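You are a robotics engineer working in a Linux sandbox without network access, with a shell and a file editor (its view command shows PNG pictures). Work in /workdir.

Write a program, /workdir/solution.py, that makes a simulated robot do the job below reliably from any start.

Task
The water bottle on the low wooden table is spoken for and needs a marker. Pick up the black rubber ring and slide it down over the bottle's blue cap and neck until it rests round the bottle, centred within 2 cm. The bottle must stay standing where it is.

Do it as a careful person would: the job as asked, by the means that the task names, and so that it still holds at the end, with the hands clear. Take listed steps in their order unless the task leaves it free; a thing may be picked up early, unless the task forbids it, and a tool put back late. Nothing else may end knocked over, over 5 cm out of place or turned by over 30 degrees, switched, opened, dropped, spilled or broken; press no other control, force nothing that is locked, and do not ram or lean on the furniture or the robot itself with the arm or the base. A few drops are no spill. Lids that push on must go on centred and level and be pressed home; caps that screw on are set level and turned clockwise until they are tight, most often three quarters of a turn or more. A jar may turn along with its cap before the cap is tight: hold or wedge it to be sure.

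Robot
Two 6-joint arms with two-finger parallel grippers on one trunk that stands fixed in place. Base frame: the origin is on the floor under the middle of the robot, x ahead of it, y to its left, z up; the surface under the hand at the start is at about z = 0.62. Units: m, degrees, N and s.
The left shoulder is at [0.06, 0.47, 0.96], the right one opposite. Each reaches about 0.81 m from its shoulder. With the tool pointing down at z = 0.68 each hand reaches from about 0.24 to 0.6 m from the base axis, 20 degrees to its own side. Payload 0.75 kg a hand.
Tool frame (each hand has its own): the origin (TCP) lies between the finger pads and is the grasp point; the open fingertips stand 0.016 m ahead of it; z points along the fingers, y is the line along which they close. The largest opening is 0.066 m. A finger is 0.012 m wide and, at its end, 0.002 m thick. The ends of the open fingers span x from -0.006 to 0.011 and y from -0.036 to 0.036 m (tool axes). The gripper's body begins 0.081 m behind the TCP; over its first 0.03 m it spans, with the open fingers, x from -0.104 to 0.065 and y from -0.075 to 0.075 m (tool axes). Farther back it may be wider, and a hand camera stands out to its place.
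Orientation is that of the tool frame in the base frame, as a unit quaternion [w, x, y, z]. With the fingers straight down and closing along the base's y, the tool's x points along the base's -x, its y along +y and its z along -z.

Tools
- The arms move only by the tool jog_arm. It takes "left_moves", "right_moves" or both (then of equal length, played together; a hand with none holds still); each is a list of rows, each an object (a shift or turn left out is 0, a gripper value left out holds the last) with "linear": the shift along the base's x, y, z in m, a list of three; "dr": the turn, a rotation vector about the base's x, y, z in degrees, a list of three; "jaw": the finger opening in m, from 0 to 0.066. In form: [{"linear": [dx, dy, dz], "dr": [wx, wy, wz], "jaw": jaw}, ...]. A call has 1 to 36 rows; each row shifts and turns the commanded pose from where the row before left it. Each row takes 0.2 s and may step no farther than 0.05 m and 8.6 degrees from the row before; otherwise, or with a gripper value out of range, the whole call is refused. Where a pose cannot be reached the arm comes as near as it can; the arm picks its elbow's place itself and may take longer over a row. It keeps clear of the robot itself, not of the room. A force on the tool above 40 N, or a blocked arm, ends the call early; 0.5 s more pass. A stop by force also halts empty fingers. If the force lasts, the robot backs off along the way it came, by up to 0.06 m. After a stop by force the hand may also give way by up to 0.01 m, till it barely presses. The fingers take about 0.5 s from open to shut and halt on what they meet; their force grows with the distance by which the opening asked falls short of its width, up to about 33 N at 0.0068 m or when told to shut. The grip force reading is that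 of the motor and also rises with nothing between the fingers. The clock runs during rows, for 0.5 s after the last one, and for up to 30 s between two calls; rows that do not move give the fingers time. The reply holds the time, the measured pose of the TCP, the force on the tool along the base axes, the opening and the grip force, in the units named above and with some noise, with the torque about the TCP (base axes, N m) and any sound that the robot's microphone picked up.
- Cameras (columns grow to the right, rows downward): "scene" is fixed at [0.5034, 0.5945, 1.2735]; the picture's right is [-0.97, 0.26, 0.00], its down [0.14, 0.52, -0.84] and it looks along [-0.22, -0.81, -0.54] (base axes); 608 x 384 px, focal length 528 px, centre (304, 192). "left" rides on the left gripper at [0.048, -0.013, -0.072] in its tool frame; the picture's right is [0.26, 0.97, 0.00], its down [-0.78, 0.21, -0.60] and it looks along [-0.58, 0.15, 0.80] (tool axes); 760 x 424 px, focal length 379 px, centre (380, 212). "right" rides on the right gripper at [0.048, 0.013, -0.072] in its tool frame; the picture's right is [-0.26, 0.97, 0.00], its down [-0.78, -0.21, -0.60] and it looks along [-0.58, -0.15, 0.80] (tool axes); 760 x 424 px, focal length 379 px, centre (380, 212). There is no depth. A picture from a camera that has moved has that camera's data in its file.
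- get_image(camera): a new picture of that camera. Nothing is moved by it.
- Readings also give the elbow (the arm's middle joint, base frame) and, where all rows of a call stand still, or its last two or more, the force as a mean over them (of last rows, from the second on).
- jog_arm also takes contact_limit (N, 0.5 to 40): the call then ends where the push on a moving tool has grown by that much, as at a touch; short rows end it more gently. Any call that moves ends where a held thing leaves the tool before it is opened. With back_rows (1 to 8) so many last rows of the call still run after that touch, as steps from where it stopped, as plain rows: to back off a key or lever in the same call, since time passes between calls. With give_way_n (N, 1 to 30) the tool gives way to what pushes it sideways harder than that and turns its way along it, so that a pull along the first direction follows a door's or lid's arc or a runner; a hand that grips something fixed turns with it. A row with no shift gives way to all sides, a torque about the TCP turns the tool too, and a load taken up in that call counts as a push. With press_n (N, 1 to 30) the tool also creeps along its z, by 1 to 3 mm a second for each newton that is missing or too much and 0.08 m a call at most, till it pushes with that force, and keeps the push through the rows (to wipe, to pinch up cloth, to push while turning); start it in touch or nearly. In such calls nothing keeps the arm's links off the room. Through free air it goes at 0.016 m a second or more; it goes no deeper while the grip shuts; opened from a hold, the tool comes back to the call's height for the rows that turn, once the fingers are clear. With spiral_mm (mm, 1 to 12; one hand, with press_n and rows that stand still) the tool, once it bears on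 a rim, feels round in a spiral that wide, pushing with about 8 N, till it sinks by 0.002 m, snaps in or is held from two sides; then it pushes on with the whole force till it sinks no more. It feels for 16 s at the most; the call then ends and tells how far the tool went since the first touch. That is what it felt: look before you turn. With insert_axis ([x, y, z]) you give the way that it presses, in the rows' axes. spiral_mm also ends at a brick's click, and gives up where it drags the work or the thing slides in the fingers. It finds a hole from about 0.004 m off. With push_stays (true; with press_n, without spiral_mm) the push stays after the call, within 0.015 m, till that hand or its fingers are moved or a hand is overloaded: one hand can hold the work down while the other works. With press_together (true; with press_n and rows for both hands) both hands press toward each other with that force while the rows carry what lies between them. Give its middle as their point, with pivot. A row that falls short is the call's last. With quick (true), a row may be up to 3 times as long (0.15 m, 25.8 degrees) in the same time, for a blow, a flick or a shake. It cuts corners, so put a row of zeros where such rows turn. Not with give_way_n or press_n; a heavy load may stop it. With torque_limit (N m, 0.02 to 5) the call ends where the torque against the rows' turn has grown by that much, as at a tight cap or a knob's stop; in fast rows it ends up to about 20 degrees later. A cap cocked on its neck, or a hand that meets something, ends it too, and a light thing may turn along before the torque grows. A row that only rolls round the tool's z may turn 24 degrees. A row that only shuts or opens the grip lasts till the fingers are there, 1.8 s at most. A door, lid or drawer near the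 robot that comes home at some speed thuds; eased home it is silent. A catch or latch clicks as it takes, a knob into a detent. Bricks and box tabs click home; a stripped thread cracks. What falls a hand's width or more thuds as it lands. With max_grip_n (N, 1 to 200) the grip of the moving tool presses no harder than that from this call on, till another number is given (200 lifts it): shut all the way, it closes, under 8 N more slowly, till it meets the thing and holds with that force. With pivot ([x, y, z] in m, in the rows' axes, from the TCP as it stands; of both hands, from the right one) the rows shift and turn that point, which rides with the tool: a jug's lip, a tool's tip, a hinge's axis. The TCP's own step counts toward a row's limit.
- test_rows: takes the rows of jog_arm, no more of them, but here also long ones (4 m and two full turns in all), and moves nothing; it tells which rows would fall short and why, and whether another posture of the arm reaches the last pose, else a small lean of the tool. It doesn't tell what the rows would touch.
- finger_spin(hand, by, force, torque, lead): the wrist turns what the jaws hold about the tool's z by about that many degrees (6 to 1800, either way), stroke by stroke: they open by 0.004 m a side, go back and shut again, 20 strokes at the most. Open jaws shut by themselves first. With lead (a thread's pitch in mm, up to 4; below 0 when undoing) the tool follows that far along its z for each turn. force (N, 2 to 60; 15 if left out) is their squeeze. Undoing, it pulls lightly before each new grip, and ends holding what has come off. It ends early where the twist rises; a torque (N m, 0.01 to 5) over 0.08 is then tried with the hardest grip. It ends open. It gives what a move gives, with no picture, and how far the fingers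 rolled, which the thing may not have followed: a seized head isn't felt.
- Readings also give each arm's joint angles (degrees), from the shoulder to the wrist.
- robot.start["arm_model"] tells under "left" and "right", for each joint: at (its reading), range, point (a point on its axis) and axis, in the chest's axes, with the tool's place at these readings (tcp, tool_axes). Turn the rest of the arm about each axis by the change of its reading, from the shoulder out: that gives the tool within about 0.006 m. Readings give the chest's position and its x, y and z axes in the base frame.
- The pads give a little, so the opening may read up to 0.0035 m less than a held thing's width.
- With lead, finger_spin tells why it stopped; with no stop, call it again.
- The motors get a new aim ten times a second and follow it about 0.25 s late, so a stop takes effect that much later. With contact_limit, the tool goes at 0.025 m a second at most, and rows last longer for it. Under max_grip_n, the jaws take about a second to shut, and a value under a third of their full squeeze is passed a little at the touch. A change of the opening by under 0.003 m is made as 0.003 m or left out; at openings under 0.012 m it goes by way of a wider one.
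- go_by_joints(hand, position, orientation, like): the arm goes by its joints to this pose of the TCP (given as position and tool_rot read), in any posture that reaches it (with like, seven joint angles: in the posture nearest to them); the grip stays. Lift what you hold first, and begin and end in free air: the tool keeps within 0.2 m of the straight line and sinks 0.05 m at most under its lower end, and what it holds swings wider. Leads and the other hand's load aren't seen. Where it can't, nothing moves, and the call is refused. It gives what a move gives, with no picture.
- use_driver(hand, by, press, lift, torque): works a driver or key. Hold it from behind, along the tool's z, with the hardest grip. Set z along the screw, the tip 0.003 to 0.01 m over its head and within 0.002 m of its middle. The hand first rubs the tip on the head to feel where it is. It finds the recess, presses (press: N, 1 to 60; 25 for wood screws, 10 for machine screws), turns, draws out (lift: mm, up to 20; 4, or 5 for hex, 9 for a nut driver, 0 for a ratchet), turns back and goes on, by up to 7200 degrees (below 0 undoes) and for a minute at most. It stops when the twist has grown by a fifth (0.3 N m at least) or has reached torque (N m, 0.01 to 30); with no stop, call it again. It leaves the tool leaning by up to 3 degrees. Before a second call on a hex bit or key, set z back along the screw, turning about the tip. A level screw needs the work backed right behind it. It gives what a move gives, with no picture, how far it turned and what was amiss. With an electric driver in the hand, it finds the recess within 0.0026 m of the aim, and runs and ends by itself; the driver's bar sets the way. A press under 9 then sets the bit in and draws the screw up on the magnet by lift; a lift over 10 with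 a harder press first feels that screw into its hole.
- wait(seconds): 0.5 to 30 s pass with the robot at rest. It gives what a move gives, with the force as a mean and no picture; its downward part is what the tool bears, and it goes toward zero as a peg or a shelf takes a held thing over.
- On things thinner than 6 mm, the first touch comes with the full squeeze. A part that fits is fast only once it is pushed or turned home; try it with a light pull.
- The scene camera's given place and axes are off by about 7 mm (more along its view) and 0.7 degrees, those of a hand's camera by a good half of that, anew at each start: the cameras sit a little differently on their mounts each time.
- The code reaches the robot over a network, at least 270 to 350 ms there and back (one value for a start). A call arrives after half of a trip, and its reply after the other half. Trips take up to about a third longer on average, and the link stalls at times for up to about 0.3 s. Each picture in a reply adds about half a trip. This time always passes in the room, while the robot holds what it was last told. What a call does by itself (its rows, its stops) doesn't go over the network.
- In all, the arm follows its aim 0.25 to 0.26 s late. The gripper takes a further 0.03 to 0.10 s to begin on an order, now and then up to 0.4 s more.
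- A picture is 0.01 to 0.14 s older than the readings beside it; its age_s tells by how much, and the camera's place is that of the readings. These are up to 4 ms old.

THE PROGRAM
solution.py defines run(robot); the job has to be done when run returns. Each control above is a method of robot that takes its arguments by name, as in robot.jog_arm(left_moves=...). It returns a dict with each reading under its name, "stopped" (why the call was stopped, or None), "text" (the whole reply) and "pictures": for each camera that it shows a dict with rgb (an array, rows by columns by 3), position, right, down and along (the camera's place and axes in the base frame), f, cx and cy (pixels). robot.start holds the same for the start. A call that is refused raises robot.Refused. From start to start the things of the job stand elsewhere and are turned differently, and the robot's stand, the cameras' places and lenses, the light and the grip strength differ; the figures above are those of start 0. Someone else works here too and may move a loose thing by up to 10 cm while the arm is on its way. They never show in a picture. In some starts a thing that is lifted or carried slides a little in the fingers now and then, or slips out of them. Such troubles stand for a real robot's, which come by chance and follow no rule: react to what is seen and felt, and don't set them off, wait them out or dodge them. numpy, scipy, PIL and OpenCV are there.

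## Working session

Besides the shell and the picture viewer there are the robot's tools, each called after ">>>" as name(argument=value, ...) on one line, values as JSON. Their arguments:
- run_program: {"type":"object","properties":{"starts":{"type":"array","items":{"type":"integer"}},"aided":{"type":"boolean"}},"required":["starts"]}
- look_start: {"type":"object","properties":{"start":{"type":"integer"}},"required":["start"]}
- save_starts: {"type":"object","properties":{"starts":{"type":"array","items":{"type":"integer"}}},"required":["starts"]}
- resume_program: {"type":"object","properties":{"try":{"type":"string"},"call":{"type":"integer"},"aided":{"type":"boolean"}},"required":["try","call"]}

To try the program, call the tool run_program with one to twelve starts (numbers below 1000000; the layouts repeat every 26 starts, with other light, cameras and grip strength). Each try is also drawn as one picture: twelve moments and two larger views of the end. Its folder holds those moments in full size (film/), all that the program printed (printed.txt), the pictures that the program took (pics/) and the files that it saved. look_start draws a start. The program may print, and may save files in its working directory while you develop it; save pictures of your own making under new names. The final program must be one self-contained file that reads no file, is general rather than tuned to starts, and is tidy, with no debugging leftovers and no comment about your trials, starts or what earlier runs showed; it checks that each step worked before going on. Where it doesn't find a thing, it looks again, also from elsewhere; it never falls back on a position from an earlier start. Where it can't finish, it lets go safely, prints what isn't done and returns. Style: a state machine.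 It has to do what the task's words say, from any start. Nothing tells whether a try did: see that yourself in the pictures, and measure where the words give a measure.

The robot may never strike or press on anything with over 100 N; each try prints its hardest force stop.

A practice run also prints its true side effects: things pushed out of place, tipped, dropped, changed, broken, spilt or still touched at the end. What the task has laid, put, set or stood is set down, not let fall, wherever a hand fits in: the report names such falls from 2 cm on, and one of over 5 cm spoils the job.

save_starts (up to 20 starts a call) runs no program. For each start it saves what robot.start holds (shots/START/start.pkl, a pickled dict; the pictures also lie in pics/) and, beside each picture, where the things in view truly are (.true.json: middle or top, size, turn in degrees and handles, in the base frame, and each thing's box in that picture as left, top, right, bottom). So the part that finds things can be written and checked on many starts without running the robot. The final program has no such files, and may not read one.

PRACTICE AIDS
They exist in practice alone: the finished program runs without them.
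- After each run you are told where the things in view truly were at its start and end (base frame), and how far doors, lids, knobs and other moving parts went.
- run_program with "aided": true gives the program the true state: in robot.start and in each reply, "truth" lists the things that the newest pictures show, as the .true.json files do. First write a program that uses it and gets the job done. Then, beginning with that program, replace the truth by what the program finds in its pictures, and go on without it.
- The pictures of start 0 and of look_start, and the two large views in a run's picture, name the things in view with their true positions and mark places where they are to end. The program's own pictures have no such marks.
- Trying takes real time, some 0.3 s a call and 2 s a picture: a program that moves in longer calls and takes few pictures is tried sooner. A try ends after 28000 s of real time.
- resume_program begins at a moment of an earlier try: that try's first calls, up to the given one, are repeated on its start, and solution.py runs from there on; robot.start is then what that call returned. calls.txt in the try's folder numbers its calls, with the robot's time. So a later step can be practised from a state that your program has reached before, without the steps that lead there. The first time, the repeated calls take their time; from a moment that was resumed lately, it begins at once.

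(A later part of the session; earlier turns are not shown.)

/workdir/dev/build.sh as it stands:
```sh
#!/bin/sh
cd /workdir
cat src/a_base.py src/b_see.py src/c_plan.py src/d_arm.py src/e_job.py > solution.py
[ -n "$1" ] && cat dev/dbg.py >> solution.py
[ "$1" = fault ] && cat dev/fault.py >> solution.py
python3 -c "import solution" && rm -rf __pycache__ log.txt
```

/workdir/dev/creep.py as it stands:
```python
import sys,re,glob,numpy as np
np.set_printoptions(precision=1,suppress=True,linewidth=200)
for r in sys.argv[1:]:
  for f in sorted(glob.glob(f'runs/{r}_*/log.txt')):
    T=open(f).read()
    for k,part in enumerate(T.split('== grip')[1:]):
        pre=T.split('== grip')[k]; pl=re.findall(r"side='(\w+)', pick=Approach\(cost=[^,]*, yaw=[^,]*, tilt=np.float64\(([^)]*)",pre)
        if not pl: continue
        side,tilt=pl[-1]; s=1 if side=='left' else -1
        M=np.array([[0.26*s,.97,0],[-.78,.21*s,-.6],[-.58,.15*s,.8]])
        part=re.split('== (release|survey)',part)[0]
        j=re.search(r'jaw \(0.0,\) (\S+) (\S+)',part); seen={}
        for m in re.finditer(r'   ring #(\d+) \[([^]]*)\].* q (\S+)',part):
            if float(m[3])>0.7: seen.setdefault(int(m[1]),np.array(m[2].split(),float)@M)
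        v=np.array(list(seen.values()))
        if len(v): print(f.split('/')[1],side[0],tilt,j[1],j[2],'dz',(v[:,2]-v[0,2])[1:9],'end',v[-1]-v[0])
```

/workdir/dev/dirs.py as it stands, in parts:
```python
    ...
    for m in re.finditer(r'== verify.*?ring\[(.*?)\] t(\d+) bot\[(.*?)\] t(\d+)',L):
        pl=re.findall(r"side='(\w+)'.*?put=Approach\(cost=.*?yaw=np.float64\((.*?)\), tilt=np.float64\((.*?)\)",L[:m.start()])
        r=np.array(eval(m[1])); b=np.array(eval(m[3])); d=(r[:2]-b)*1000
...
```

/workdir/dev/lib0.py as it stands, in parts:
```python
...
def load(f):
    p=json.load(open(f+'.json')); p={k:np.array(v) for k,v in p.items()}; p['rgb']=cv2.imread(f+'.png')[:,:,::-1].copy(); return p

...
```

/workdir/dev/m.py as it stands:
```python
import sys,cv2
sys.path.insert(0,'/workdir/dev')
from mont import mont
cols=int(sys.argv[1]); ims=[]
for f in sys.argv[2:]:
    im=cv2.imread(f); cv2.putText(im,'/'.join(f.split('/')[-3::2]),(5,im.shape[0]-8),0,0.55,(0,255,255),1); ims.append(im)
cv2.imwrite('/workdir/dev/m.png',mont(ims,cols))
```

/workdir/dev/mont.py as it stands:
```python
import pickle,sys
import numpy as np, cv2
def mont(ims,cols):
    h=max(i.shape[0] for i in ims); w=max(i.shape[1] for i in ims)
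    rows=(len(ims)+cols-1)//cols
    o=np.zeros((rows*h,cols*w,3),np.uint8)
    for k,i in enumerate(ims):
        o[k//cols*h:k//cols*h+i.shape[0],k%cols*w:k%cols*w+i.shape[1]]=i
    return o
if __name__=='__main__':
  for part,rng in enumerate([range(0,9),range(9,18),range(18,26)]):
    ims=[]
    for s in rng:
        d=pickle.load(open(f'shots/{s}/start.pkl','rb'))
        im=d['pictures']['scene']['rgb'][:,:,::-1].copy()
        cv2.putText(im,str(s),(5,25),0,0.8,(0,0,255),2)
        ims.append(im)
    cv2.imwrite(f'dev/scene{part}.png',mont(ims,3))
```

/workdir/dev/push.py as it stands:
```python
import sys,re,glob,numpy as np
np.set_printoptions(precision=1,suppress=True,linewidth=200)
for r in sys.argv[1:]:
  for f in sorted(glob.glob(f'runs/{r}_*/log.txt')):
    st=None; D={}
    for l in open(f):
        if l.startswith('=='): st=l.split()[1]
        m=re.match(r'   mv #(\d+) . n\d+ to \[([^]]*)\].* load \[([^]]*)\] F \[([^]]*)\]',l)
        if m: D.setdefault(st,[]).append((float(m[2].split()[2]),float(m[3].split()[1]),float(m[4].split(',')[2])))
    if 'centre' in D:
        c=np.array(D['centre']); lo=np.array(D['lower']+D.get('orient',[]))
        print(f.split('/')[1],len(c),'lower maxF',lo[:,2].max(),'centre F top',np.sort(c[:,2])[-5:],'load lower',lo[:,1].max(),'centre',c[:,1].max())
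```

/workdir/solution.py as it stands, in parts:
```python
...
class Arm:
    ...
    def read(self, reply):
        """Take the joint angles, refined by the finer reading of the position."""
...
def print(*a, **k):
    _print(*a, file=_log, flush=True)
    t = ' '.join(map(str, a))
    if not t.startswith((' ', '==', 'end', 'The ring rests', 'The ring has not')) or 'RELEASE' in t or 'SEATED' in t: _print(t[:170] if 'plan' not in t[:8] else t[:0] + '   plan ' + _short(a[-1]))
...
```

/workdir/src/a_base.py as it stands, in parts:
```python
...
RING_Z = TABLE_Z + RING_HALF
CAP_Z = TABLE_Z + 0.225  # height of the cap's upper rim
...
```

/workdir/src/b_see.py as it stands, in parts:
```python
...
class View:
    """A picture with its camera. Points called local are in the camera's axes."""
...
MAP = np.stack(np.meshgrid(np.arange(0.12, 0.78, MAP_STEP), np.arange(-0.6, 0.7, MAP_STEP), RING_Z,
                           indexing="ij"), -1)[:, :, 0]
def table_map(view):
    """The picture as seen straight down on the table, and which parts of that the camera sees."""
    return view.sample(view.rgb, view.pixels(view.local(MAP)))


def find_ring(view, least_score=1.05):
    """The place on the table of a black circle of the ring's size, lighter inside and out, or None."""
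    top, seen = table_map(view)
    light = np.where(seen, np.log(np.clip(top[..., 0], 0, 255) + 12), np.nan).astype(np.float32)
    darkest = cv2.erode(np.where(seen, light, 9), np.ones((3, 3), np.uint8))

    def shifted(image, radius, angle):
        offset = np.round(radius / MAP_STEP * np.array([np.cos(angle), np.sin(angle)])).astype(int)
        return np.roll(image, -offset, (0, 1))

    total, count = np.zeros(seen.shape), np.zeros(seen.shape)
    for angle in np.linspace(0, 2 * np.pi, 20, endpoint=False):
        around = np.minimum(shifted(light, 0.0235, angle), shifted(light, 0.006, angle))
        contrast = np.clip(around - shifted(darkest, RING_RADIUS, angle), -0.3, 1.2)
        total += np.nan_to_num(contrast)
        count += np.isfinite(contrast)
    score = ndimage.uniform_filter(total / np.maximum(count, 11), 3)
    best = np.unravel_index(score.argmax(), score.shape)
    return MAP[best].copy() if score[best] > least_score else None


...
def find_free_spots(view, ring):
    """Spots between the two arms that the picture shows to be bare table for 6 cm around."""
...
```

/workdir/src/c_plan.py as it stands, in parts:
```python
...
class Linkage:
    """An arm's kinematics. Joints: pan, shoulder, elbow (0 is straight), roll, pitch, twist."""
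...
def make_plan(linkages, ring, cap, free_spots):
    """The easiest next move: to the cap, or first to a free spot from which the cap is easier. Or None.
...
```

```bash
cd /workdir && grep "^==" runs/133_start2038/log.txt | sed 's/ bot.*//; s/ t=[0-9.]*//' | tr '\n' ';' | sed 's/== //g; s/  */ /g'; echo; grep -h JOLT runs/133_*/log.txt; python3 dev/push.py 133; python3 dev/creep.py 133 | cut -c1-160
```

```text
get_ready #0 ring[0.446, -0.115, 0.623] t0;survey #0 ring[0.446, -0.115, 0.623] t0;choose #1 ring[0.446, -0.115, 0.623] t0;search #1 ring[0.446, -0.115, 0.623] t0;choose #5 ring[0.446, -0.115, 0.623] t0;search #5 ring[0.446, -0.115, 0.623] t0;choose #8 ring[0.446, -0.115, 0.623] t0;search #8 ring[0.446, -0.115, 0.623] t0;choose #11 ring[0.446, -0.115, 0.623] t0;search #11 ring[0.446, -0.115, 0.623] t0;choose #14 ring[0.446, -0.115, 0.623] t0;search #14 ring[0.446, -0.115, 0.623] t0;choose #18 ring[0.446, -0.115, 0.623] t0;approach #18 ring[0.446, -0.115, 0.623] t0;close_in #26 ring[0.446, -0.115, 0.623] t0;grip #37 ring[0.446, -0.115, 0.623] t0;lift #39 ring[0.447, -0.115, 0.623] t0;set_down #43 ring[0.428, -0.127, 0.904] t0;survey #56 ring[0.36, -0.029, 0.623] t0;choose #57 ring[0.36, -0.029, 0.623] t0;approach #57 ring[0.36, -0.029, 0.623] t0;close_in #67 ring[0.36, -0.029, 0.623] t0;grip #82 ring[0.36, -0.029, 0.623] t0;lift #84 ring[0.364, -0.03, 0.623] t0;carry #88 ring[0.333, -0.008, 0.9] t3;orient #91 ring[0.474, 0.077, 0.907] t2;lower #96 ring[0.505, 0.084, 0.88] t0;centre #103 ring[0.497, 0.065, 0.861] t0;check #127 ring[0.497, 0.064, 0.85] t2;centre #129 ring[0.497, 0.064, 0.85] t3;check #149 ring[0.498, 0.065, 0.852] t4;lower #153 ring[0.499, 0.064, 0.859] t4;centre #159 ring[0.496, 0.066, 0.863] t1;check #173 ring[0.498, 0.064, 0.852] t2;release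 #175 ring[0.498, 0.064, 0.852] t2;verify #176 ring[0.497, 0.065, 0.849] t3;withdraw #179 ring[0.497, 0.065, 0.849] t3;
   JOLT [0.11 0.23 0.02] miss [ 0.38 -0.13 -2.52]
   JOLT [0. 0. 0.] miss [-0.28 -0.23 -1.93]
   JOLT [ 0.01 -0.    0.01] miss [-0.26  0.25 -2.21]
   JOLT [-0.07  0.38  0.02] miss [ 0.08  0.09 -3.16]
   JOLT [0. 0. 0.] miss [ 0.03  0.23 -2.4 ]
   JOLT [ 0.66  0.11 -0.  ] miss [ 0.02 -0.11 -2.45]
   JOLT [ 0.01 -0.14 -0.  ] miss [-0.36 -0.09 -3.33]
   JOLT [0. 0. 0.] miss [-0.39 -0.06 -2.74]
   JOLT [0. 0. 0.] miss [ 0.28  0.04 -1.76]
   JOLT [0. 0. 0.] miss [ 0.17 -0.02 -1.73]
   JOLT [-0.02 -0.01 -0.01] miss [ 0.3   0.14 -2.8 ]
   JOLT [0. 0. 0.] miss [ 0.15 -0.08 -1.67]
133_start2014 44 lower maxF 4.8 centre F top [1.8 3.3 3.7 4.6 5. ] load lower -0.03 centre 0.3
133_start2027 13 lower maxF 5.7 centre F top [0.8 2.2 2.8 4.3 5.6] load lower 0.18 centre 0.16
133_start2030 45 lower maxF 3.0 centre F top [1.9 2.4 3.1 4.  4.2] load lower -0.97 centre -0.86
133_start2031 35 lower maxF 5.1 centre F top [2.8 3.  5.3 5.4 5.7] load lower -0.3 centre 0.08
133_start2032 14 lower maxF 3.8 centre F top [0.5 0.7 4.2 5.3 5.7] load lower -0.41 centre -0.09
133_start2033 20 lower maxF 5.8 centre F top [0.5 0.9 1.  2.2 3.1] load lower 0.32 centre 0.19
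133_start2034 32 lower maxF 6.7 centre F top [4.2 4.4 4.6 4.7 5.3] load lower -0.25 centre -0.05
133_start2035 23 lower maxF 6.2 centre F top [-0.8 -0.6  2.4  2.9  4.5] load lower 0.19 centre 0.19
133_start2036 39 lower maxF 7.3 centre F top [2.9 5.2 5.3 5.5 6.8] load lower 0.55 centre 0.64
133_start2037 7 lower maxF 4.9 centre F top [-3.  -3.   2.8  4.1  5.1] load lower -0.08 centre -0.01
133_start2038 58 lower maxF 6.7 centre F top [5.  5.7 5.7 5.9 6.9] load lower 0.03 centre 0.2
133_start2039 38 lower maxF 7.9 centre F top [2.3 4.7 4.7 5.5 5.7] load lower -0.04 centre 0.03
133_start2014 l -2.5 0.0066 4.2 dz [0.1 0.1 0.2 0.2 0.1 0.1] end [-0.2 -0.1  0.1]
133_start2027 r -30.0 0.0055 7.0 dz [0.1] end [-0.  -0.   0.1]
133_start2027 r 15.0 0.0063 7.0 dz [0.2] end [-0.  -0.   0.2]
133_start2027 l -5.0 0.0061 21.3 dz [0.1 0.2 0.2 0.2 0.2 0.2] end [-0.1 -0.1  0.2]
133_start2030 l -27.5 0.0053 6.2 dz [0.1 0.1 0.2 0.2 0.3 0.3 0.2] end [ 0.5 -0.   0.2]
133_start2031 r 20.0 0.0055 7.1 dz [] end [0. 0. 0.]
133_start2031 l -2.5 0.0065 7.3 dz [-0.1 -0.1 -0.1 -0.2] end [ 0.   0.1 -0.2]
133_start2032 l -22.5 0.0051 6.0 dz [-0.2 -0.2 -0.2 -0.2 -0.2 -0.2] end [-0.  -0.  -0.2]
133_start2033 r 2.5 0.0066 5.2 dz [0.2] end [-0.1  0.   0.2]
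133_start2033 l 5.0 0.0066 4.5 dz [0.2 0.3 0.2 0.3 0.3 0.2 0.3] end [-0.4  0.   0.3]
133_start2034 l -10.0 0.0061 7.8 dz [-0.1 -0.1 -0.2 -0.2 -0.2 -0.3 -0.6] end [-0.  -0.1 -0.6]
133_start2035 l 10.0 0.0064 8.6 dz [-0.2 -0.2 -0.2 -0.2 -0.3 -0.2] end [ 0.1  0.  -0.2]
133_start2036 r 5.0 0.0063 5.9 dz [0.5] end [-0.2  0.1  0.5]
133_start2036 l 2.5 0.0065 11.8 dz [-0.2 -0.3 -0.3 -0.3 -0.3 -0.4] end [ 0.1  0.  -0.4]
133_start2037 l 5.0 0.0066 10.1 dz [0.4 0.6 0.7 0.7 0.7 0.6 0.8] end [-0.4 -0.1  0.8]
133_start2038 r 7.5 0.0068 4.6 dz [0.2] end [-0.   0.   0.2]
133_start2038 l 17.5 0.006 7.5 dz [0.8 1.4 1.6 1.8 1.9 1.9 2.2 2.4] end [ 0.2 -0.1  2.4]
133_start2039 l 10.0 0.0064 14.6 dz [-0.4 -0.3 -0.5 -0.6 -0.1  0. ] end [ 0.6 -0.2  0. ]
```

View /workdir/runs/133_start2038/film.png

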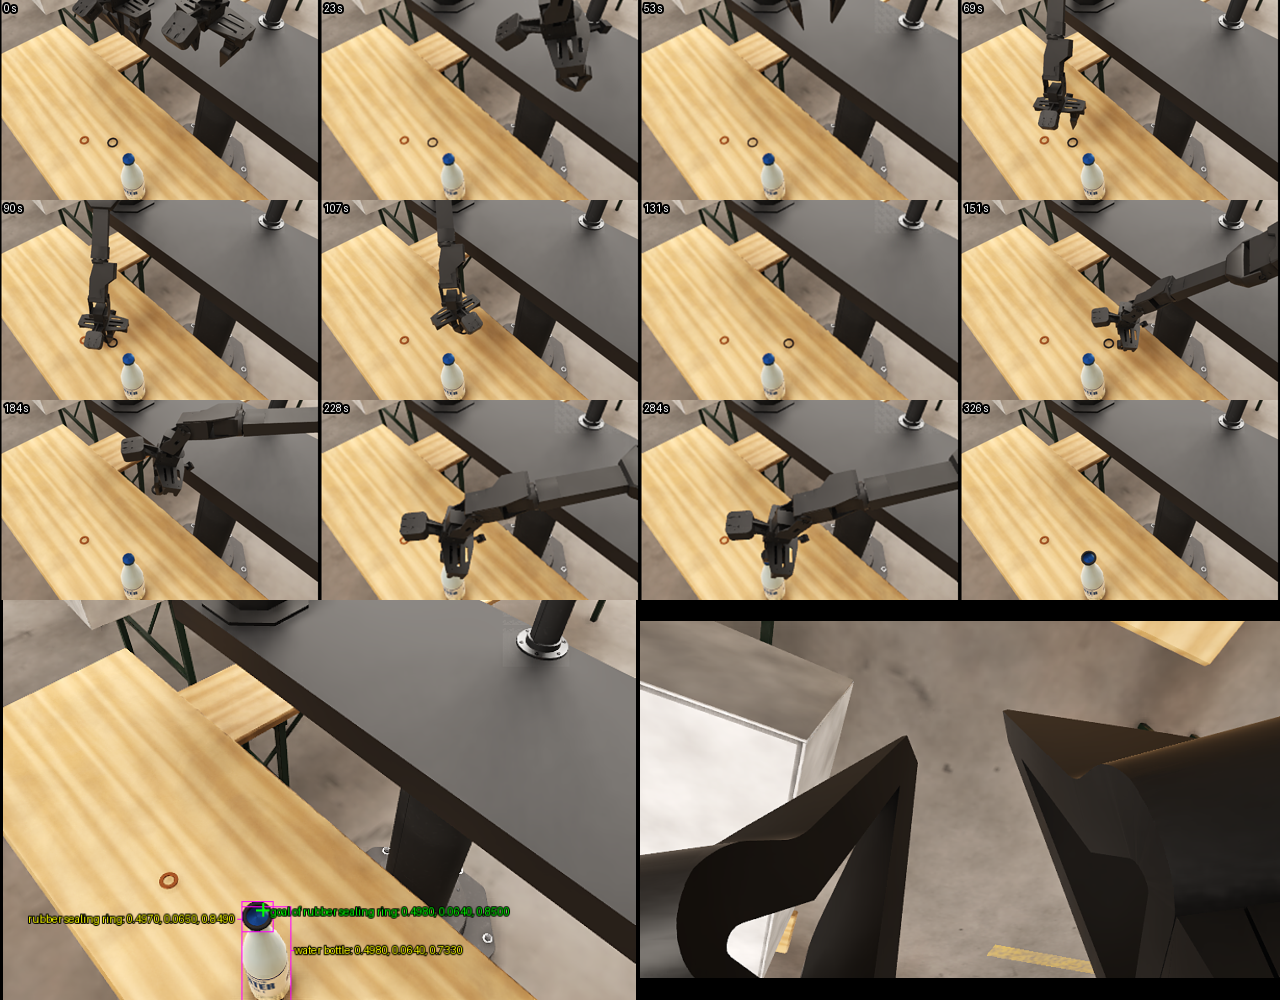

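```bash
cd /workdir && sh dev/build.sh && python3 - <<'E'
import ast,re,collections
s=open('solution.py').read(); t=ast.parse(s)
print(len(s.split('\n')),'lines; long:',[i+1 for i,l in enumerate(s.split('\n')) if len(l)>120])
words=collections.Counter(re.findall(r'[A-Za-z_]\w*',s))
names=set()
for n in ast.walk(t):
    if isinstance(n,(ast.FunctionDef,ast.ClassDef)): names.add(n.name)
    if isinstance(n,ast.Name) and isinstance(n.ctx,ast.Store): names.add(n.id)
    if isinstance(n,ast.Attribute) and isinstance(n.ctx,ast.Store): names.add(n.attr)
    if isinstance(n,ast.alias): names.add(n.asname or n.name)
print('once:',[n for n in names if words[n]<2])
loads={n.attr for n in ast.walk(t) if isinstance(n,ast.Attribute) and isinstance(n.ctx,ast.Load)}
print('attrs never read:',{n.attr for n in ast.walk(t) if isinstance(n,ast.Attribute) and isinstance(n.ctx,ast.Store)}-loads)
for f in ast.walk(t):
    if isinstance(f,ast.FunctionDef):
        st={n.id for n in ast.walk(f) if isinstance(n,ast.Name) and isinstance(n.ctx,ast.Store)}|{a.arg for a in f.args.args}
        ld={n.id for n in ast.walk(f) if isinstance(n,ast.Name) and isinstance(n.ctx,ast.Load)}
        if st-ld-{'_'}: print(f.name,st-ld-{'_'})
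import builtins
ld={n.id for n in ast.walk(t) if isinstance(n,ast.Name) and isinstance(n.ctx,ast.Load)}
args={a.arg for n in ast.walk(t) if isinstance(n,ast.arguments) for a in n.args}
print('undefined:',ld-names-args-set(dir(builtins)))
print(re.findall(r'truth|open\(|pickle|debug|trial|\n\n\n\n',s))
E
grep -n "print(" solution.py; rm -rf __pycache__
```

```text
1264 lines; long: []
once: []
attrs never read: set()
sample {'self'}
undefined: set()
[]
836:                    print("Not done: the ring is not on the bottle, and the arm cannot get clear.")
840:        print(f"Setback: {setback}.")
889:            print("No arm can take the ring to the cap without touching the bottle." if found else
1085:        print("The ring rests on the cap," if skew < 40 else "Not done: the ring hangs on the cap's rim,",
1087:        print("The ring has not gone down the neck: its hole is narrower than the cap.")
1113:        print("Not done: the ring is not on the bottle.")
```

>>> run_program(starts=[3000,3001,3002,3003,3004,3005,3006,3007,3008,3009,3010,3011])

```text
start 3000: the program ran to its end; ended at 154 s after 84 calls; force stops 0; side effects: none; picture: runs/134_start3000/film.png
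truly, at the start (base frame, m): rubber sealing ring middle [0.446, -0.115, 0.623], turned 89.0 degrees; water bottle middle [0.498, 0.064, 0.733], turned 103.0 degrees
truly, at the end (base frame, m): rubber sealing ring middle [0.498, 0.064, 0.849], turned 65.0 degrees; water bottle middle [0.498, 0.064, 0.733], turned 103.0 degrees
Setback: the plan does not suit the place where the ring truly lies.
The ring rests on the cap, 1 mm off the bottle's axis and 1 degrees off level.
The ring has not gone down the neck: its hole is narrower than the cap.

start 3001: the program ran to its end; ended at 109 s after 62 calls; force stops 0; side effects: none; picture: runs/134_start3001/film.png
truly, at the start (base frame, m): rubber sealing ring middle [0.346, 0.005, 0.623], turned 155.0 degrees; water bottle middle [0.42, 0.41, 0.733], turned 157.0 degrees; copper washer middle [0.46, -0.076, 0.622], turned 90.0 degrees
truly, at the end (base frame, m): rubber sealing ring middle [0.42, 0.41, 0.849], turned -171.0 degrees; water bottle middle [0.42, 0.41, 0.733], turned 157.0 degrees; napkin middle [0.399, 0.9, 0.622], its own corners [[0.529, 0.84, 0.621], [0.527, 0.846, 0.622], [0.521, 0.841, 0.623], [0.518, 0.837, 0.624]], 26% lying open
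The ring rests on the cap, 1 mm off the bottle's axis and 1 degrees off level.
The ring has not gone down the neck: its hole is narrower than the cap.

start 3002: the program ran to its end; ended at 100 s after 56 calls; force stops 0; side effects: none; picture: runs/134_start3002/film.png
truly, at the start (base frame, m): rubber sealing ring middle [0.4, 0.089, 0.623], turned 18.0 degrees; water bottle middle [0.324, 0.18, 0.733], turned 28.0 degrees; copper washer middle [0.462, -0.2, 0.622], turned 90.0 degrees
truly, at the end (base frame, m): rubber sealing ring middle [0.324, 0.179, 0.849], turned -15.0 degrees; water bottle middle [0.324, 0.18, 0.733], turned 28.0 degrees; napkin middle [0.349, 0.9, 0.622], its own corners [[0.479, 0.84, 0.621], [0.477, 0.846, 0.622], [0.471, 0.841, 0.623], [0.468, 0.837, 0.624]], 26% lying open
The ring rests on the cap, 1 mm off the bottle's axis and 3 degrees off level.
The ring has not gone down the neck: its hole is narrower than the cap.

start 3003: the program ran to its end; ended at 142 s after 85 calls; force stops 0; side effects: none; picture: runs/134_start3003/film.png
truly, at the start (base frame, m): rubber sealing ring middle [0.466, -0.159, 0.623], turned 102.0 degrees; water bottle middle [0.332, -0.001, 0.733], turned 84.0 degrees; copper washer middle [0.235, -0.236, 0.622], turned 45.0 degrees
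truly, at the end (base frame, m): rubber sealing ring middle [0.332, -0.001, 0.849], turned 124.0 degrees; water bottle middle [0.332, -0.001, 0.733], turned 84.0 degrees
The ring rests on the cap, 0 mm off the bottle's axis and 1 degrees off level.
The ring has not gone down the neck: its hole is narrower than the cap.

start 3004: the program ran to its end; ended at 114 s after 64 calls; force stops 0; side effects: none; picture: runs/134_start3004/film.png
truly, at the start (base frame, m): rubber sealing ring middle [0.307, -0.035, 0.623], turned -121.0 degrees; water bottle middle [0.496, 0.101, 0.733], turned 123.0 degrees
truly, at the end (base frame, m): rubber sealing ring middle [0.496, 0.101, 0.849], turned -62.0 degrees; water bottle middle [0.496, 0.101, 0.733], turned 123.0 degrees
The ring rests on the cap, 0 mm off the bottle's axis and 4 degrees off level.
The ring has not gone down the neck: its hole is narrower than the cap.

start 3005: the program ran to its end; ended at 236 s after 138 calls; force stops 0; side effects: none; picture: runs/134_start3005/film.png
truly, at the start (base frame, m): rubber sealing ring middle [0.495, -0.051, 0.623], turned 39.0 degrees; water bottle middle [0.393, 0.293, 0.733], turned -33.0 degrees
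truly, at the end (base frame, m): rubber sealing ring middle [0.393, 0.293, 0.849], turned 114.0 degrees; water bottle middle [0.393, 0.293, 0.733], turned -33.0 degrees; napkin middle [0.349, 0.85, 0.622], its own corners [[0.479, 0.789, 0.621], [0.477, 0.795, 0.622], [0.471, 0.791, 0.623], [0.469, 0.787, 0.624]], 26% lying open
The ring rests on the cap, 0 mm off the bottle's axis and 1 degrees off level.
The ring has not gone down the neck: its hole is narrower than the cap.

start 3006: the program ran to its end; ended at 247 s after 144 calls; force stops 0; side effects: none; picture: runs/134_start3006/film.png
truly, at the start (base frame, m): rubber sealing ring middle [0.408, -0.172, 0.623], turned 77.0 degrees; water bottle middle [0.457, 0.088, 0.733], turned -121.0 degrees; copper washer middle [0.46, -0.238, 0.622], turned 90.0 degrees
truly, at the end (base frame, m): rubber sealing ring middle [0.457, 0.088, 0.849], turned -107.0 degrees; water bottle middle [0.457, 0.088, 0.733], turned -121.0 degrees; napkin middle [0.399, 0.95, 0.622], its own corners [[0.529, 0.89, 0.621], [0.527, 0.896, 0.622], [0.521, 0.891, 0.623], [0.518, 0.887, 0.624]], 26% lying open
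Setback: the left arm was stopped: stopped in row 20 (left hand): the held thing left the tool; the commanded pose is now the measured one.
Setback: the ring is not in the fingers.
The ring rests on the cap, 0 mm off the bottle's axis and 1 degrees off level.
The ring has not gone down the neck: its hole is narrower than the cap.

start 3007: the program ran to its end; ended at 245 s after 143 calls; force stops 0; side effects: none; picture: runs/134_start3007/film.png
truly, at the start (base frame, m): rubber sealing ring middle [0.402, -0.145, 0.623], turned 146.0 degrees; water bottle middle [0.505, 0.045, 0.733], turned 61.0 degrees; copper washer middle [0.504, -0.25, 0.622], turned 90.0 degrees
truly, at the end (base frame, m): rubber sealing ring middle [0.505, 0.044, 0.848], turned -179.0 degrees; water bottle middle [0.505, 0.045, 0.733], turned 62.0 degrees; napkin middle [0.399, 0.85, 0.622], its own corners [[0.529, 0.789, 0.621], [0.527, 0.795, 0.622], [0.521, 0.791, 0.623], [0.519, 0.787, 0.624]], 26% lying open
The ring rests on the cap, 1 mm off the bottle's axis and 6 degrees off level.
The ring has not gone down the neck: its hole is narrower than the cap.

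start 3008: the program ran to its end; ended at 108 s after 62 calls; force stops 0; side effects: none; picture: runs/134_start3008/film.png
truly, at the start (base frame, m): rubber sealing ring middle [0.384, 0.006, 0.623], turned -58.0 degrees; water bottle middle [0.557, 0.182, 0.733], turned 25.0 degrees
truly, at the end (base frame, m): rubber sealing ring middle [0.557, 0.182, 0.849], turned -48.0 degrees; water bottle middle [0.557, 0.182, 0.733], turned 25.0 degrees; napkin middle [0.399, 0.8, 0.622], its own corners [[0.529, 0.739, 0.621], [0.527, 0.745, 0.622], [0.521, 0.741, 0.623], [0.519, 0.737, 0.624]], 26% lying open
The ring rests on the cap, 0 mm off the bottle's axis and 2 degrees off level.
The ring has not gone down the neck: its hole is narrower than the cap.

start 3009: the program ran to its end; ended at 157 s after 98 calls; force stops 0; side effects: none; picture: runs/134_start3009/film.png
truly, at the start (base frame, m): rubber sealing ring middle [0.439, -0.006, 0.623], turned 52.0 degrees; water bottle middle [0.343, 0.124, 0.733], turned -100.0 degrees
truly, at the end (base frame, m): rubber sealing ring middle [0.342, 0.124, 0.849], turned 80.0 degrees; water bottle middle [0.343, 0.124, 0.733], turned -100.0 degrees; napkin middle [0.349, 1.0, 0.622], its own corners [[0.479, 0.939, 0.621], [0.477, 0.945, 0.622], [0.471, 0.941, 0.623], [0.469, 0.937, 0.624]], 26% lying open
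The ring rests on the cap, 0 mm off the bottle's axis and 1 degrees off level.
The ring has not gone down the neck: its hole is narrower than the cap.

start 3010: the program ran to its end; ended at 253 s after 136 calls; force stops 0; side effects: none; picture: runs/134_start3010/film.png
truly, at the start (base frame, m): rubber sealing ring middle [0.288, 0.015, 0.623], turned -98.0 degrees; water bottle middle [0.499, 0.095, 0.733], turned 108.0 degrees
truly, at the end (base frame, m): rubber sealing ring middle [0.499, 0.092, 0.847], turned -8.0 degrees; water bottle middle [0.499, 0.095, 0.733], turned 108.0 degrees
Setback: the ring is not where it was.
Setback: the plan does not suit the place where the ring truly lies.
The ring rests on the cap, 3 mm off the bottle's axis and 22 degrees off level.
The ring has not gone down the neck: its hole is narrower than the cap.

start 3011: the program ran to its end; ended at 176 s after 106 calls; force stops 0; side effects: none; picture: runs/134_start3011/film.png
truly, at the start (base frame, m): rubber sealing ring middle [0.387, -0.031, 0.623], turned -102.0 degrees; water bottle middle [0.448, -0.099, 0.733], turned -148.0 degrees
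truly, at the end (base frame, m): rubber sealing ring middle [0.448, -0.099, 0.849], turned 35.0 degrees; water bottle middle [0.448, -0.099, 0.733], turned -148.0 degrees
The ring rests on the cap, 0 mm off the bottle's axis and 1 degrees off level.
The ring has not gone down the neck: its hole is narrower than the cap.
```

View /workdir/runs/134_start3006/film.png

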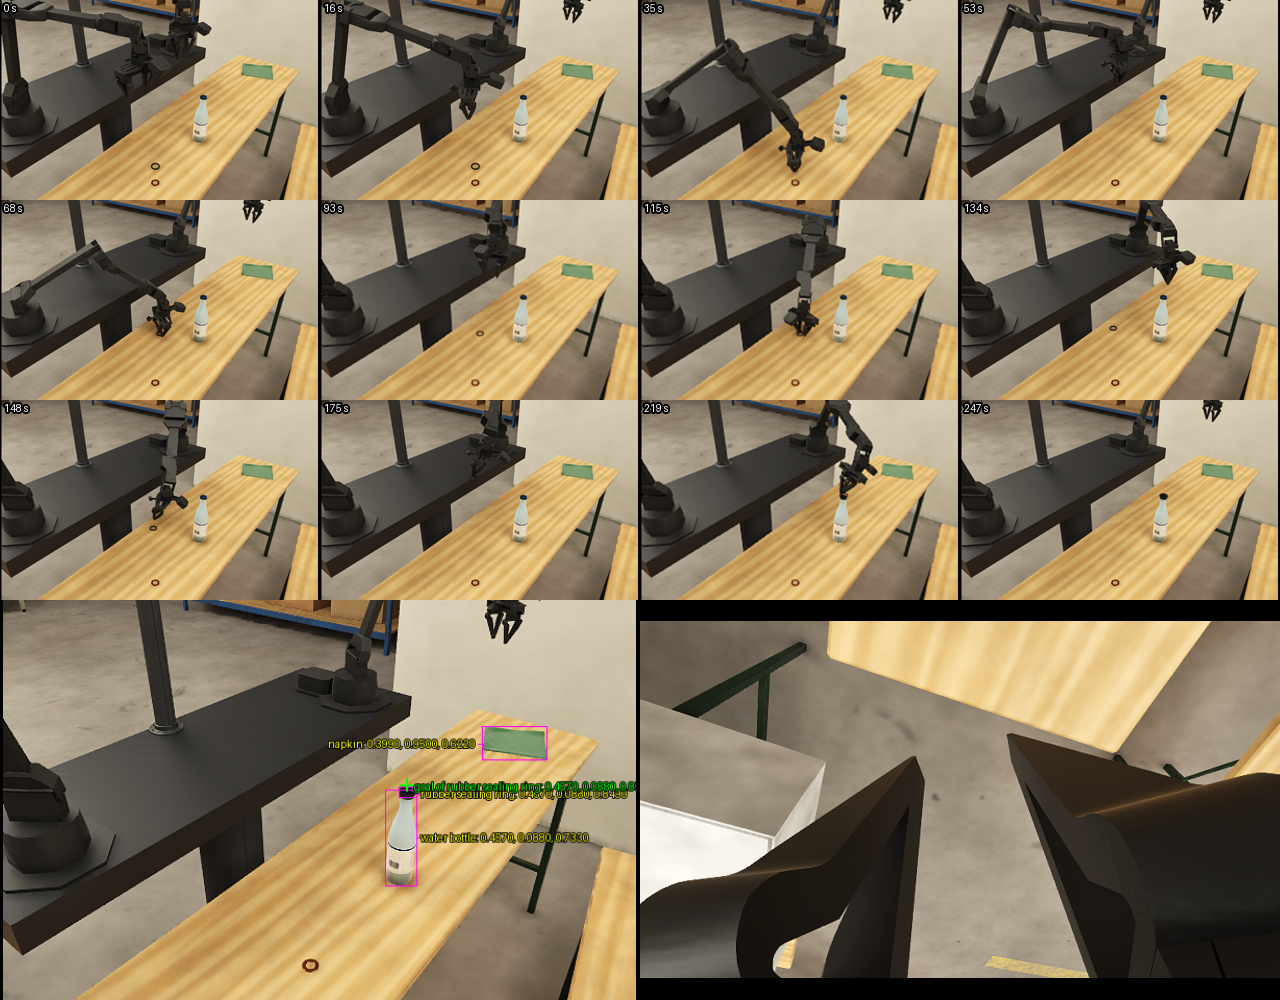

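View /workdir/runs/134_start3010/film.png

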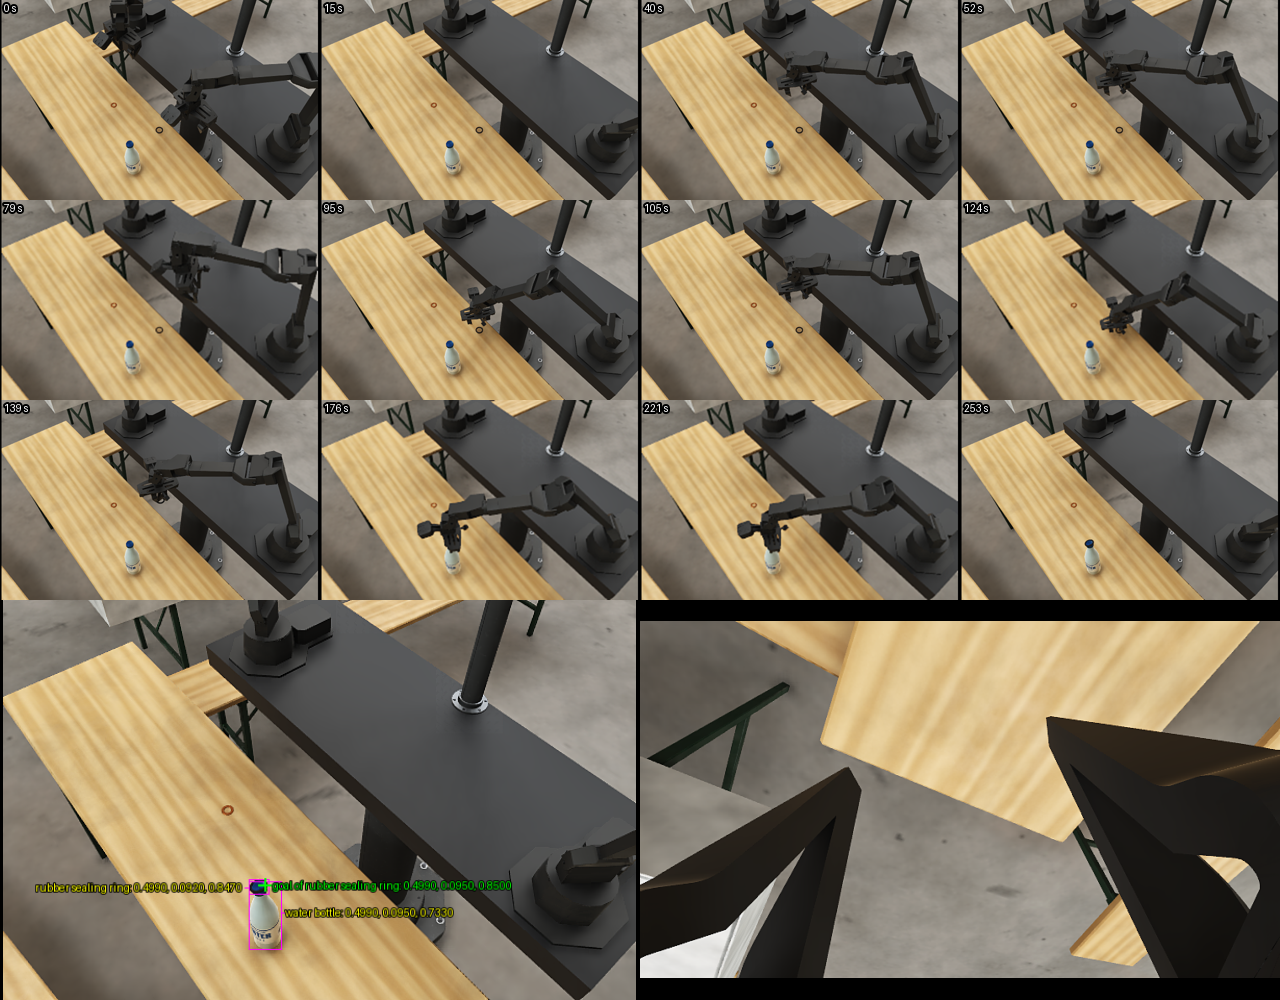

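```bash
cd /workdir && head -48 runs/134_start3010/calls.txt | tr '\n' ';' | sed 's/ s / /g'; echo; ls runs/134_start3010/pics/*.png | head -30 | xargs -n1 basename | tr '\n' ' '; python3 dev/m.py 2 $(ls runs/134_start3010/pics/*left.png | sed -n '2,5p')
```

```text
1 1.2 get_image;2 7.5 jog_arm;3 14.3 jog_arm;4 14.7 get_image;5 16.9 jog_arm;6 24.4 jog_arm;7 24.8 get_image;8 27.0 jog_arm;9 30.0 jog_arm;10 30.4 get_image;11 33.7 jog_arm;12 39.4 jog_arm;13 39.8 get_image;14 42.5 jog_arm;15 42.8 get_image;16 45.8 jog_arm;17 46.2 get_image;18 46.9 get_image;19 47.8 get_image;20 51.9 jog_arm;21 52.2 get_image;22 60.6 jog_arm;23 62.7 jog_arm;24 63.1 get_image;25 65.5 jog_arm;26 73.0 jog_arm;27 73.5 get_image;28 75.6 jog_arm;29 78.7 jog_arm;30 79.1 get_image;31 82.7 jog_arm;32 88.3 jog_arm;33 88.7 get_image;34 91.3 jog_arm;35 91.7 get_image;36 94.7 jog_arm;37 95.1 get_image;38 95.8 get_image;39 96.7 get_image;40 100.7 jog_arm;41 102.7 jog_arm;42 104.7 jog_arm;43 105.0 get_image;44 107.7 jog_arm;45 108.0 get_image;46 111.0 jog_arm;47 111.4 get_image;48 112.0 get_image;
000_left.png 000_right.png 000_scene.png 001_scene.png 006_scene.png 010_left.png 014_left.png 018_scene.png 020_scene.png 022_scene.png 023_left.png 024_scene.png 026_scene.png 030_scene.png 034_left.png 038_left.png 042_scene.png 044_scene.png 046_scene.png 047_left.png 048_scene.png 053_scene.png 055_scene.png 057_scene.png 058_left.png 062_left.png 064_left.png 066_left.png 069_left.png 071_left.png 
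```

View /workdir/dev/m.png

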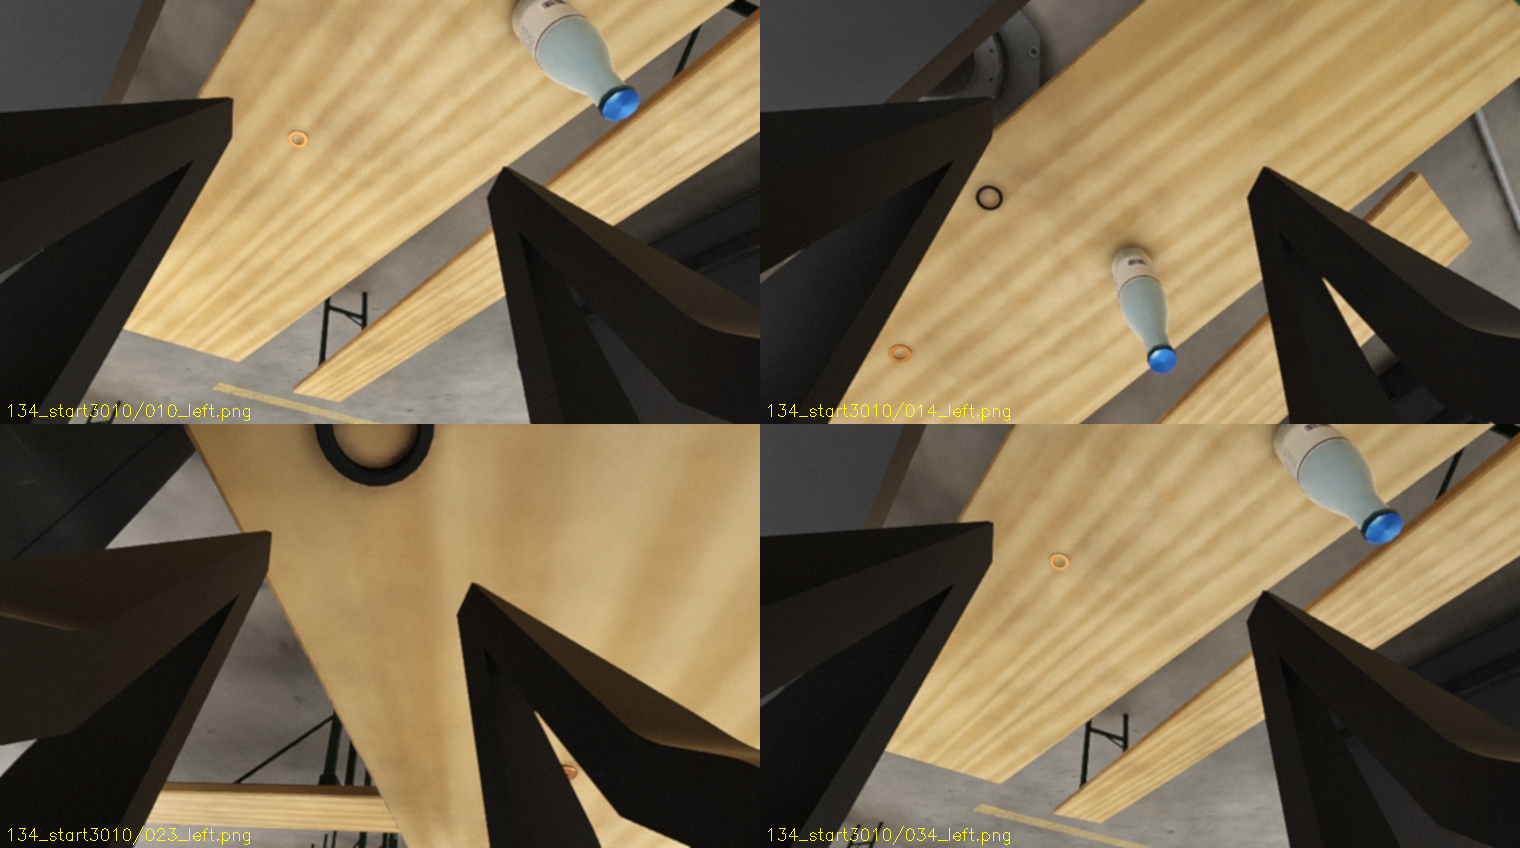

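```bash
cd /workdir && cat > dev/tedge.py <<'E'
import pickle, sys, json, glob, numpy as np
exec(''.join(open(f'/workdir/src/{n}.py').read() for n in 'a_base b_see c_plan d_arm e_job'.split()))
np.set_printoptions(precision=3, suppress=True, linewidth=200)
def truth(n):
    T={}
    for k in range(n,1100,26):
        for f in glob.glob(f'/workdir/shots/{k}/pics/*.true.json'):
            for t in json.load(open(f))['things']: T[t['name']]=np.array(t['centre'])
    return T
def one(n):
    st=pickle.load(open(f'/workdir/shots/{n}/start.pkl','rb')); T=truth(n)
    ring=T['rubber sealing ring'].copy(); ring[2]=RING_Z; cap=T['water bottle'].copy(); cap[2]=CAP_Z
    L={s:Linkage(st,s) for s in ('left','right')}
    v=View(st['pictures']['scene']); top,seen=table_map(v)
    wood=seen&(top[...,0]>1.3*top[...,2])&(top[...,0]>120)
    lab,_=ndimage.label(ndimage.binary_opening(wood,iterations=4)); w=lab==np.bincount(lab[lab>0]).argmax()
    fr=w.sum(1)/np.maximum(seen.sum(1),30); xs=MAP[:,0,0][fr>0.3]
    spots=find_free_spots(v,ring); out=f'{n} table x {xs.min():.2f}..{xs.max():.2f} ring {ring[:2]} cap {cap[:2]}'
    for k in range(3):
        p=make_plan(L,ring,cap,spots)
        if p is None: out+=' None'; break
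        out+=f' | {p.side[0]} c{p.cost:.1f} t{p.pick.tilt:.0f} top {p.pick.top[:2]} m {100*(p.pick.top[0]-xs.min()):.0f}'
        if p.spot is None: break
        out+=f' spot {p.spot[:2]} m {100*(p.put.top[0]-xs.min()):.0f}'; ring=p.spot
    return out
from multiprocessing import Pool
with Pool(6) as p: print('\n'.join(p.map(one,range(26))))
E
python3 dev/tedge.py | sed 's/  */ /g'
```

```text
0 table x 0.17..0.71 ring [0.362 0. ] cap [0.513 0.015] | l c5.7 t22 top [0.329 0.017] m 16
1 table x 0.34..0.78 ring [ 0.355 -0.058] cap [0.524 0.057] | l c6.0 t22 top [ 0.329 -0.032] m -1
2 table x 0.12..0.78 ring [0.339 0.007] cap [ 0.361 -0.1 ] | l c4.6 t-30 top [0.347 0.022] m 23
3 table x 0.23..0.70 ring [ 0.256 -0.238] cap [0.446 0.127] | r c6.9 t20 top [ 0.276 -0.266] m 5 spot [ 0.309 -0.012] m 8 | l c0.3 t5 top [0.295 0.003] m 7
4 table x 0.12..0.57 ring [0.312 0.096] cap [0.281 0.175] | l c0.0 t-20 top [0.311 0.09 ] m 19
5 table x 0.17..0.62 ring [ 0.381 -0.137] cap [0.462 0.117] | r c5.1 t2 top [ 0.369 -0.15 ] m 20 spot [ 0.309 -0.012] m 13 | l c0.3 t5 top [0.295 0.003] m 12
6 table x 0.18..0.63 ring [0.474 0.153] cap [0.397 0.176] | l c0.0 t-12 top [0.472 0.152] m 30
7 table x 0.24..0.68 ring [0.418 0.02 ] cap [0.319 0.191] | l c1.7 t15 top [0.39 0.031] m 15
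8 table x 0.13..0.59 ring [ 0.347 -0.076] cap [0.273 0.249] | r c5.7 t-2 top [ 0.34 -0.086] m 21 spot [ 0.288 -0.012] m 15 | l c0.7 t-8 top [ 0.282 -0.015] m 15
9 table x 0.27..0.58 ring [0.35 0.002] cap [0.4 0.184] | l c0.4 t8 top [0.333 0.018] m 7
10 table x 0.13..0.65 ring [ 0.446 -0.115] cap [0.498 0.064] | r c7.0 t10 top [ 0.427 -0.132] m 30 spot [ 0.351 -0.012] m 22 | l c1.8 t12 top [0.331 0.007] m 21
11 table x 0.19..0.63 ring [0.346 0.005] cap [0.42 0.41] | l c0.4 t5 top [0.328 0.015] m 14
12 table x 0.13..0.71 ring [0.4 0.089] cap [0.324 0.18 ] | l c0.0 t-5 top [0.391 0.092] m 26
13 table x 0.31..0.78 ring [ 0.466 -0.159] cap [ 0.332 -0.001] | r c0.1 t2 top [ 0.452 -0.17 ] m 15
14 table x 0.16..0.62 ring [ 0.307 -0.035] cap [0.496 0.101] | l c1.7 t10 top [ 0.296 -0.012] m 13
15 table x 0.14..0.59 ring [ 0.495 -0.051] cap [0.393 0.293] | r c5.3 t25 top [ 0.461 -0.07 ] m 32 spot [0.33 0.03] m 19 | l c0.0 t0 top [0.322 0.043] m 19
16 table x 0.16..0.61 ring [ 0.408 -0.172] cap [0.457 0.088] | r c5.2 t8 top [ 0.391 -0.187] m 23 spot [0.309 0.009] m 14 | l c0.1 t2 top [0.294 0.018] m 13
17 table x 0.18..0.63 ring [ 0.402 -0.145] cap [0.505 0.045] | r c8.2 t5 top [ 0.387 -0.159] m 21 spot [ 0.351 -0.033] m 17 | l c3.3 t18 top [ 0.328 -0.01 ] m 15
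18 table x 0.16..0.63 ring [0.384 0.006] cap [0.557 0.182] | l c1.1 t12 top [0.363 0.024] m 20
19 table x 0.12..0.56 ring [ 0.439 -0.006] cap [0.343 0.124] | r c6.5 t-32 top [ 0.436 -0.025] m 32
20 table x 0.25..0.69 ring [0.288 0.015] cap [0.499 0.095] | l c0.9 t8 top [0.295 0.037] m 5
21 table x 0.31..0.78 ring [ 0.388 -0.031] cap [ 0.448 -0.099] | r c2.2 t-22 top [ 0.379 -0.03 ] m 7
22 table x 0.12..0.57 ring [0.38 0.047] cap [0.474 0.005] | l c3.1 t-22 top [0.371 0.046] m 25
23 table x 0.14..0.65 ring [0.365 0.075] cap [0.303 0.319] | l c0.0 t-2 top [0.357 0.085] m 22
24 table x 0.19..0.48 ring [ 0.36 -0.075] cap [0.411 0.364] | r c5.3 t12 top [ 0.35 -0.101] m 16 spot [0.309 0.009] m 10 | l c0.0 t2 top [0.301 0.024] m 11
25 table x 0.12..0.78 ring [ 0.569 -0.138] cap [0.301 0.151] | r c6.7 t25 top [ 0.532 -0.15 ] m 41 spot [ 0.33 -0.012] m 21 | l c0.8 t8 top [0.314 0.004] m 19
```

```bash
cd /workdir && cat > dev/tscore.py <<'E'
import pickle, sys, json, glob, numpy as np
sys.path.insert(0,'/workdir/dev'); from pic import load
src=''.join(open(f'/workdir/src/{n}.py').read() for n in 'a_base b_see'.split())
exec(src.replace("return MAP[best].copy() if score[best] > least_score else None","return score"))
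def one(f):
    T={t['name']:np.array(t['centre']) for t in json.load(open(f.replace('.png','.true.json')))['things']}
    s=find_ring(View(load(f))); n=int(f.split('/')[1])
    ring=[np.array(t['centre']) for k in range(n%26,1100,26) for g in glob.glob(f'shots/{k}/pics/*.true.json') for t in json.load(open(g))['things'] if 'ring' in t['name']][0]
    d=np.linalg.norm(MAP-ring,axis=-1)
    return n,'rubber sealing ring' in T,s[d<0.05].max(),s[d>0.07].max()
for f in ('runs/134_start3010/pics/006_scene.png','runs/134_start3010/pics/030_scene.png'):
    s=find_ring(View(load(f))); print(s.max(),MAP[np.unravel_index(s.argmax(),s.shape)])
from multiprocessing import Pool
with Pool(6) as p: R=p.map(one,sorted(glob.glob('shots/*/pics/000_scene.png')))
print(len(R),'ring',[(n,n%26,round(a,2)) for n,v,a,b in sorted(R,key=lambda r:r[2]) if v][:16])
print('other',[(n,round(b,2)) for n,v,a,b in sorted(R,key=lambda r:-r[3])][:10])
E
python3 dev/tscore.py | sed 's/np.float64//g'; head -c 900 dev/twash.txt
```

```text
0.9647997988594902 [0.3015 0.0075 0.6225]
0.9656997707155015 [0.3015 0.0075 0.6225]
87 ring [(1036, 22, (0.71)), (1016, 2, (1.05)), (1043, 3, (1.17)), (1029, 15, (1.18)), (1013, 25, (1.18)), (11, 11, (1.19)), (1048, 8, (1.19)), (1008, 20, (1.2)), (5, 5, (1.2)), (1051, 11, (1.2)), (1039, 25, (1.2)), (1000, 12, (1.2)), (16, 16, (1.2)), (19, 19, (1.2)), (10, 10, (1.2)), (1010, 22, (1.2))]
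other [(1027, (0.96)), (1052, (0.82)), (23, (0.79)), (1006, (0.78)), (1005, (0.78)), (7, (0.76)), (1041, (0.74)), (2, (0.74)), (1047, (0.73)), (1059, (0.72))]
0 0.9 [ 0.35 -0.  ] w[ 9. -1. -5.] rel[ 0.05 -0.01 -0.06] | 0.47 [ 0.32 -0.59] w[ 6.  2. -5.] rel[ 0.04  0.01 -0.04]
1 0.9 [ 0.36 -0.05] w[20. 10.  0.] rel[0.11 0.07 0.  ] | 0.43 [ 0.13 -0.5 ] w[10.  8.  4.] rel[0.09 0.07 0.04]
10 0.9 [ 0.43 -0.12] w[25. 13.  1.] rel[0.14 0.09 0.01] | 0.53 [ 0.54 -0.19] w[ 9. 25. 40.] rel[0.06 0.16 0.33]
1000 0.9 [0.4  0.09] w[29. 13. -0.] rel[ 0.15  0.08 -0.  ] | 0.49 [0.57 0.07] w[ 7. 19. 31.] rel[0.08 0.18 0.26]
1001 0.9 [ 0.46 -0.17] w[22.  8. -3.] rel[ 0.12  0.06 -0.03]
1002 0.9 [ 0.29 -0.03] w[18.  9. -2.] rel[ 0.13  0.08 -0.03] | 0.41 [0.47 0.18] w[69. 64. 59.] rel[0.38 0.41 0.45]
1003 0.9 [ 0.48 -0.05] w[34. 18. -0.] rel[ 0.16  0.1  -0.  ]
1004 0.9 [ 0.41 -0.19] w[25. 13.  1.] rel[0.14 0.09 0.02]
1005 0.9 [ 0.4  -0.14] w[22.  7. -4.] rel[ 0.12  0.05 -0.04] | 0.75 [ 0.5  -0.25] w[75. 31.  2.] rel[0.36 0.18 0.02]
1006 0.9 [0.38 0.02] w[21.  8. -1.]
```

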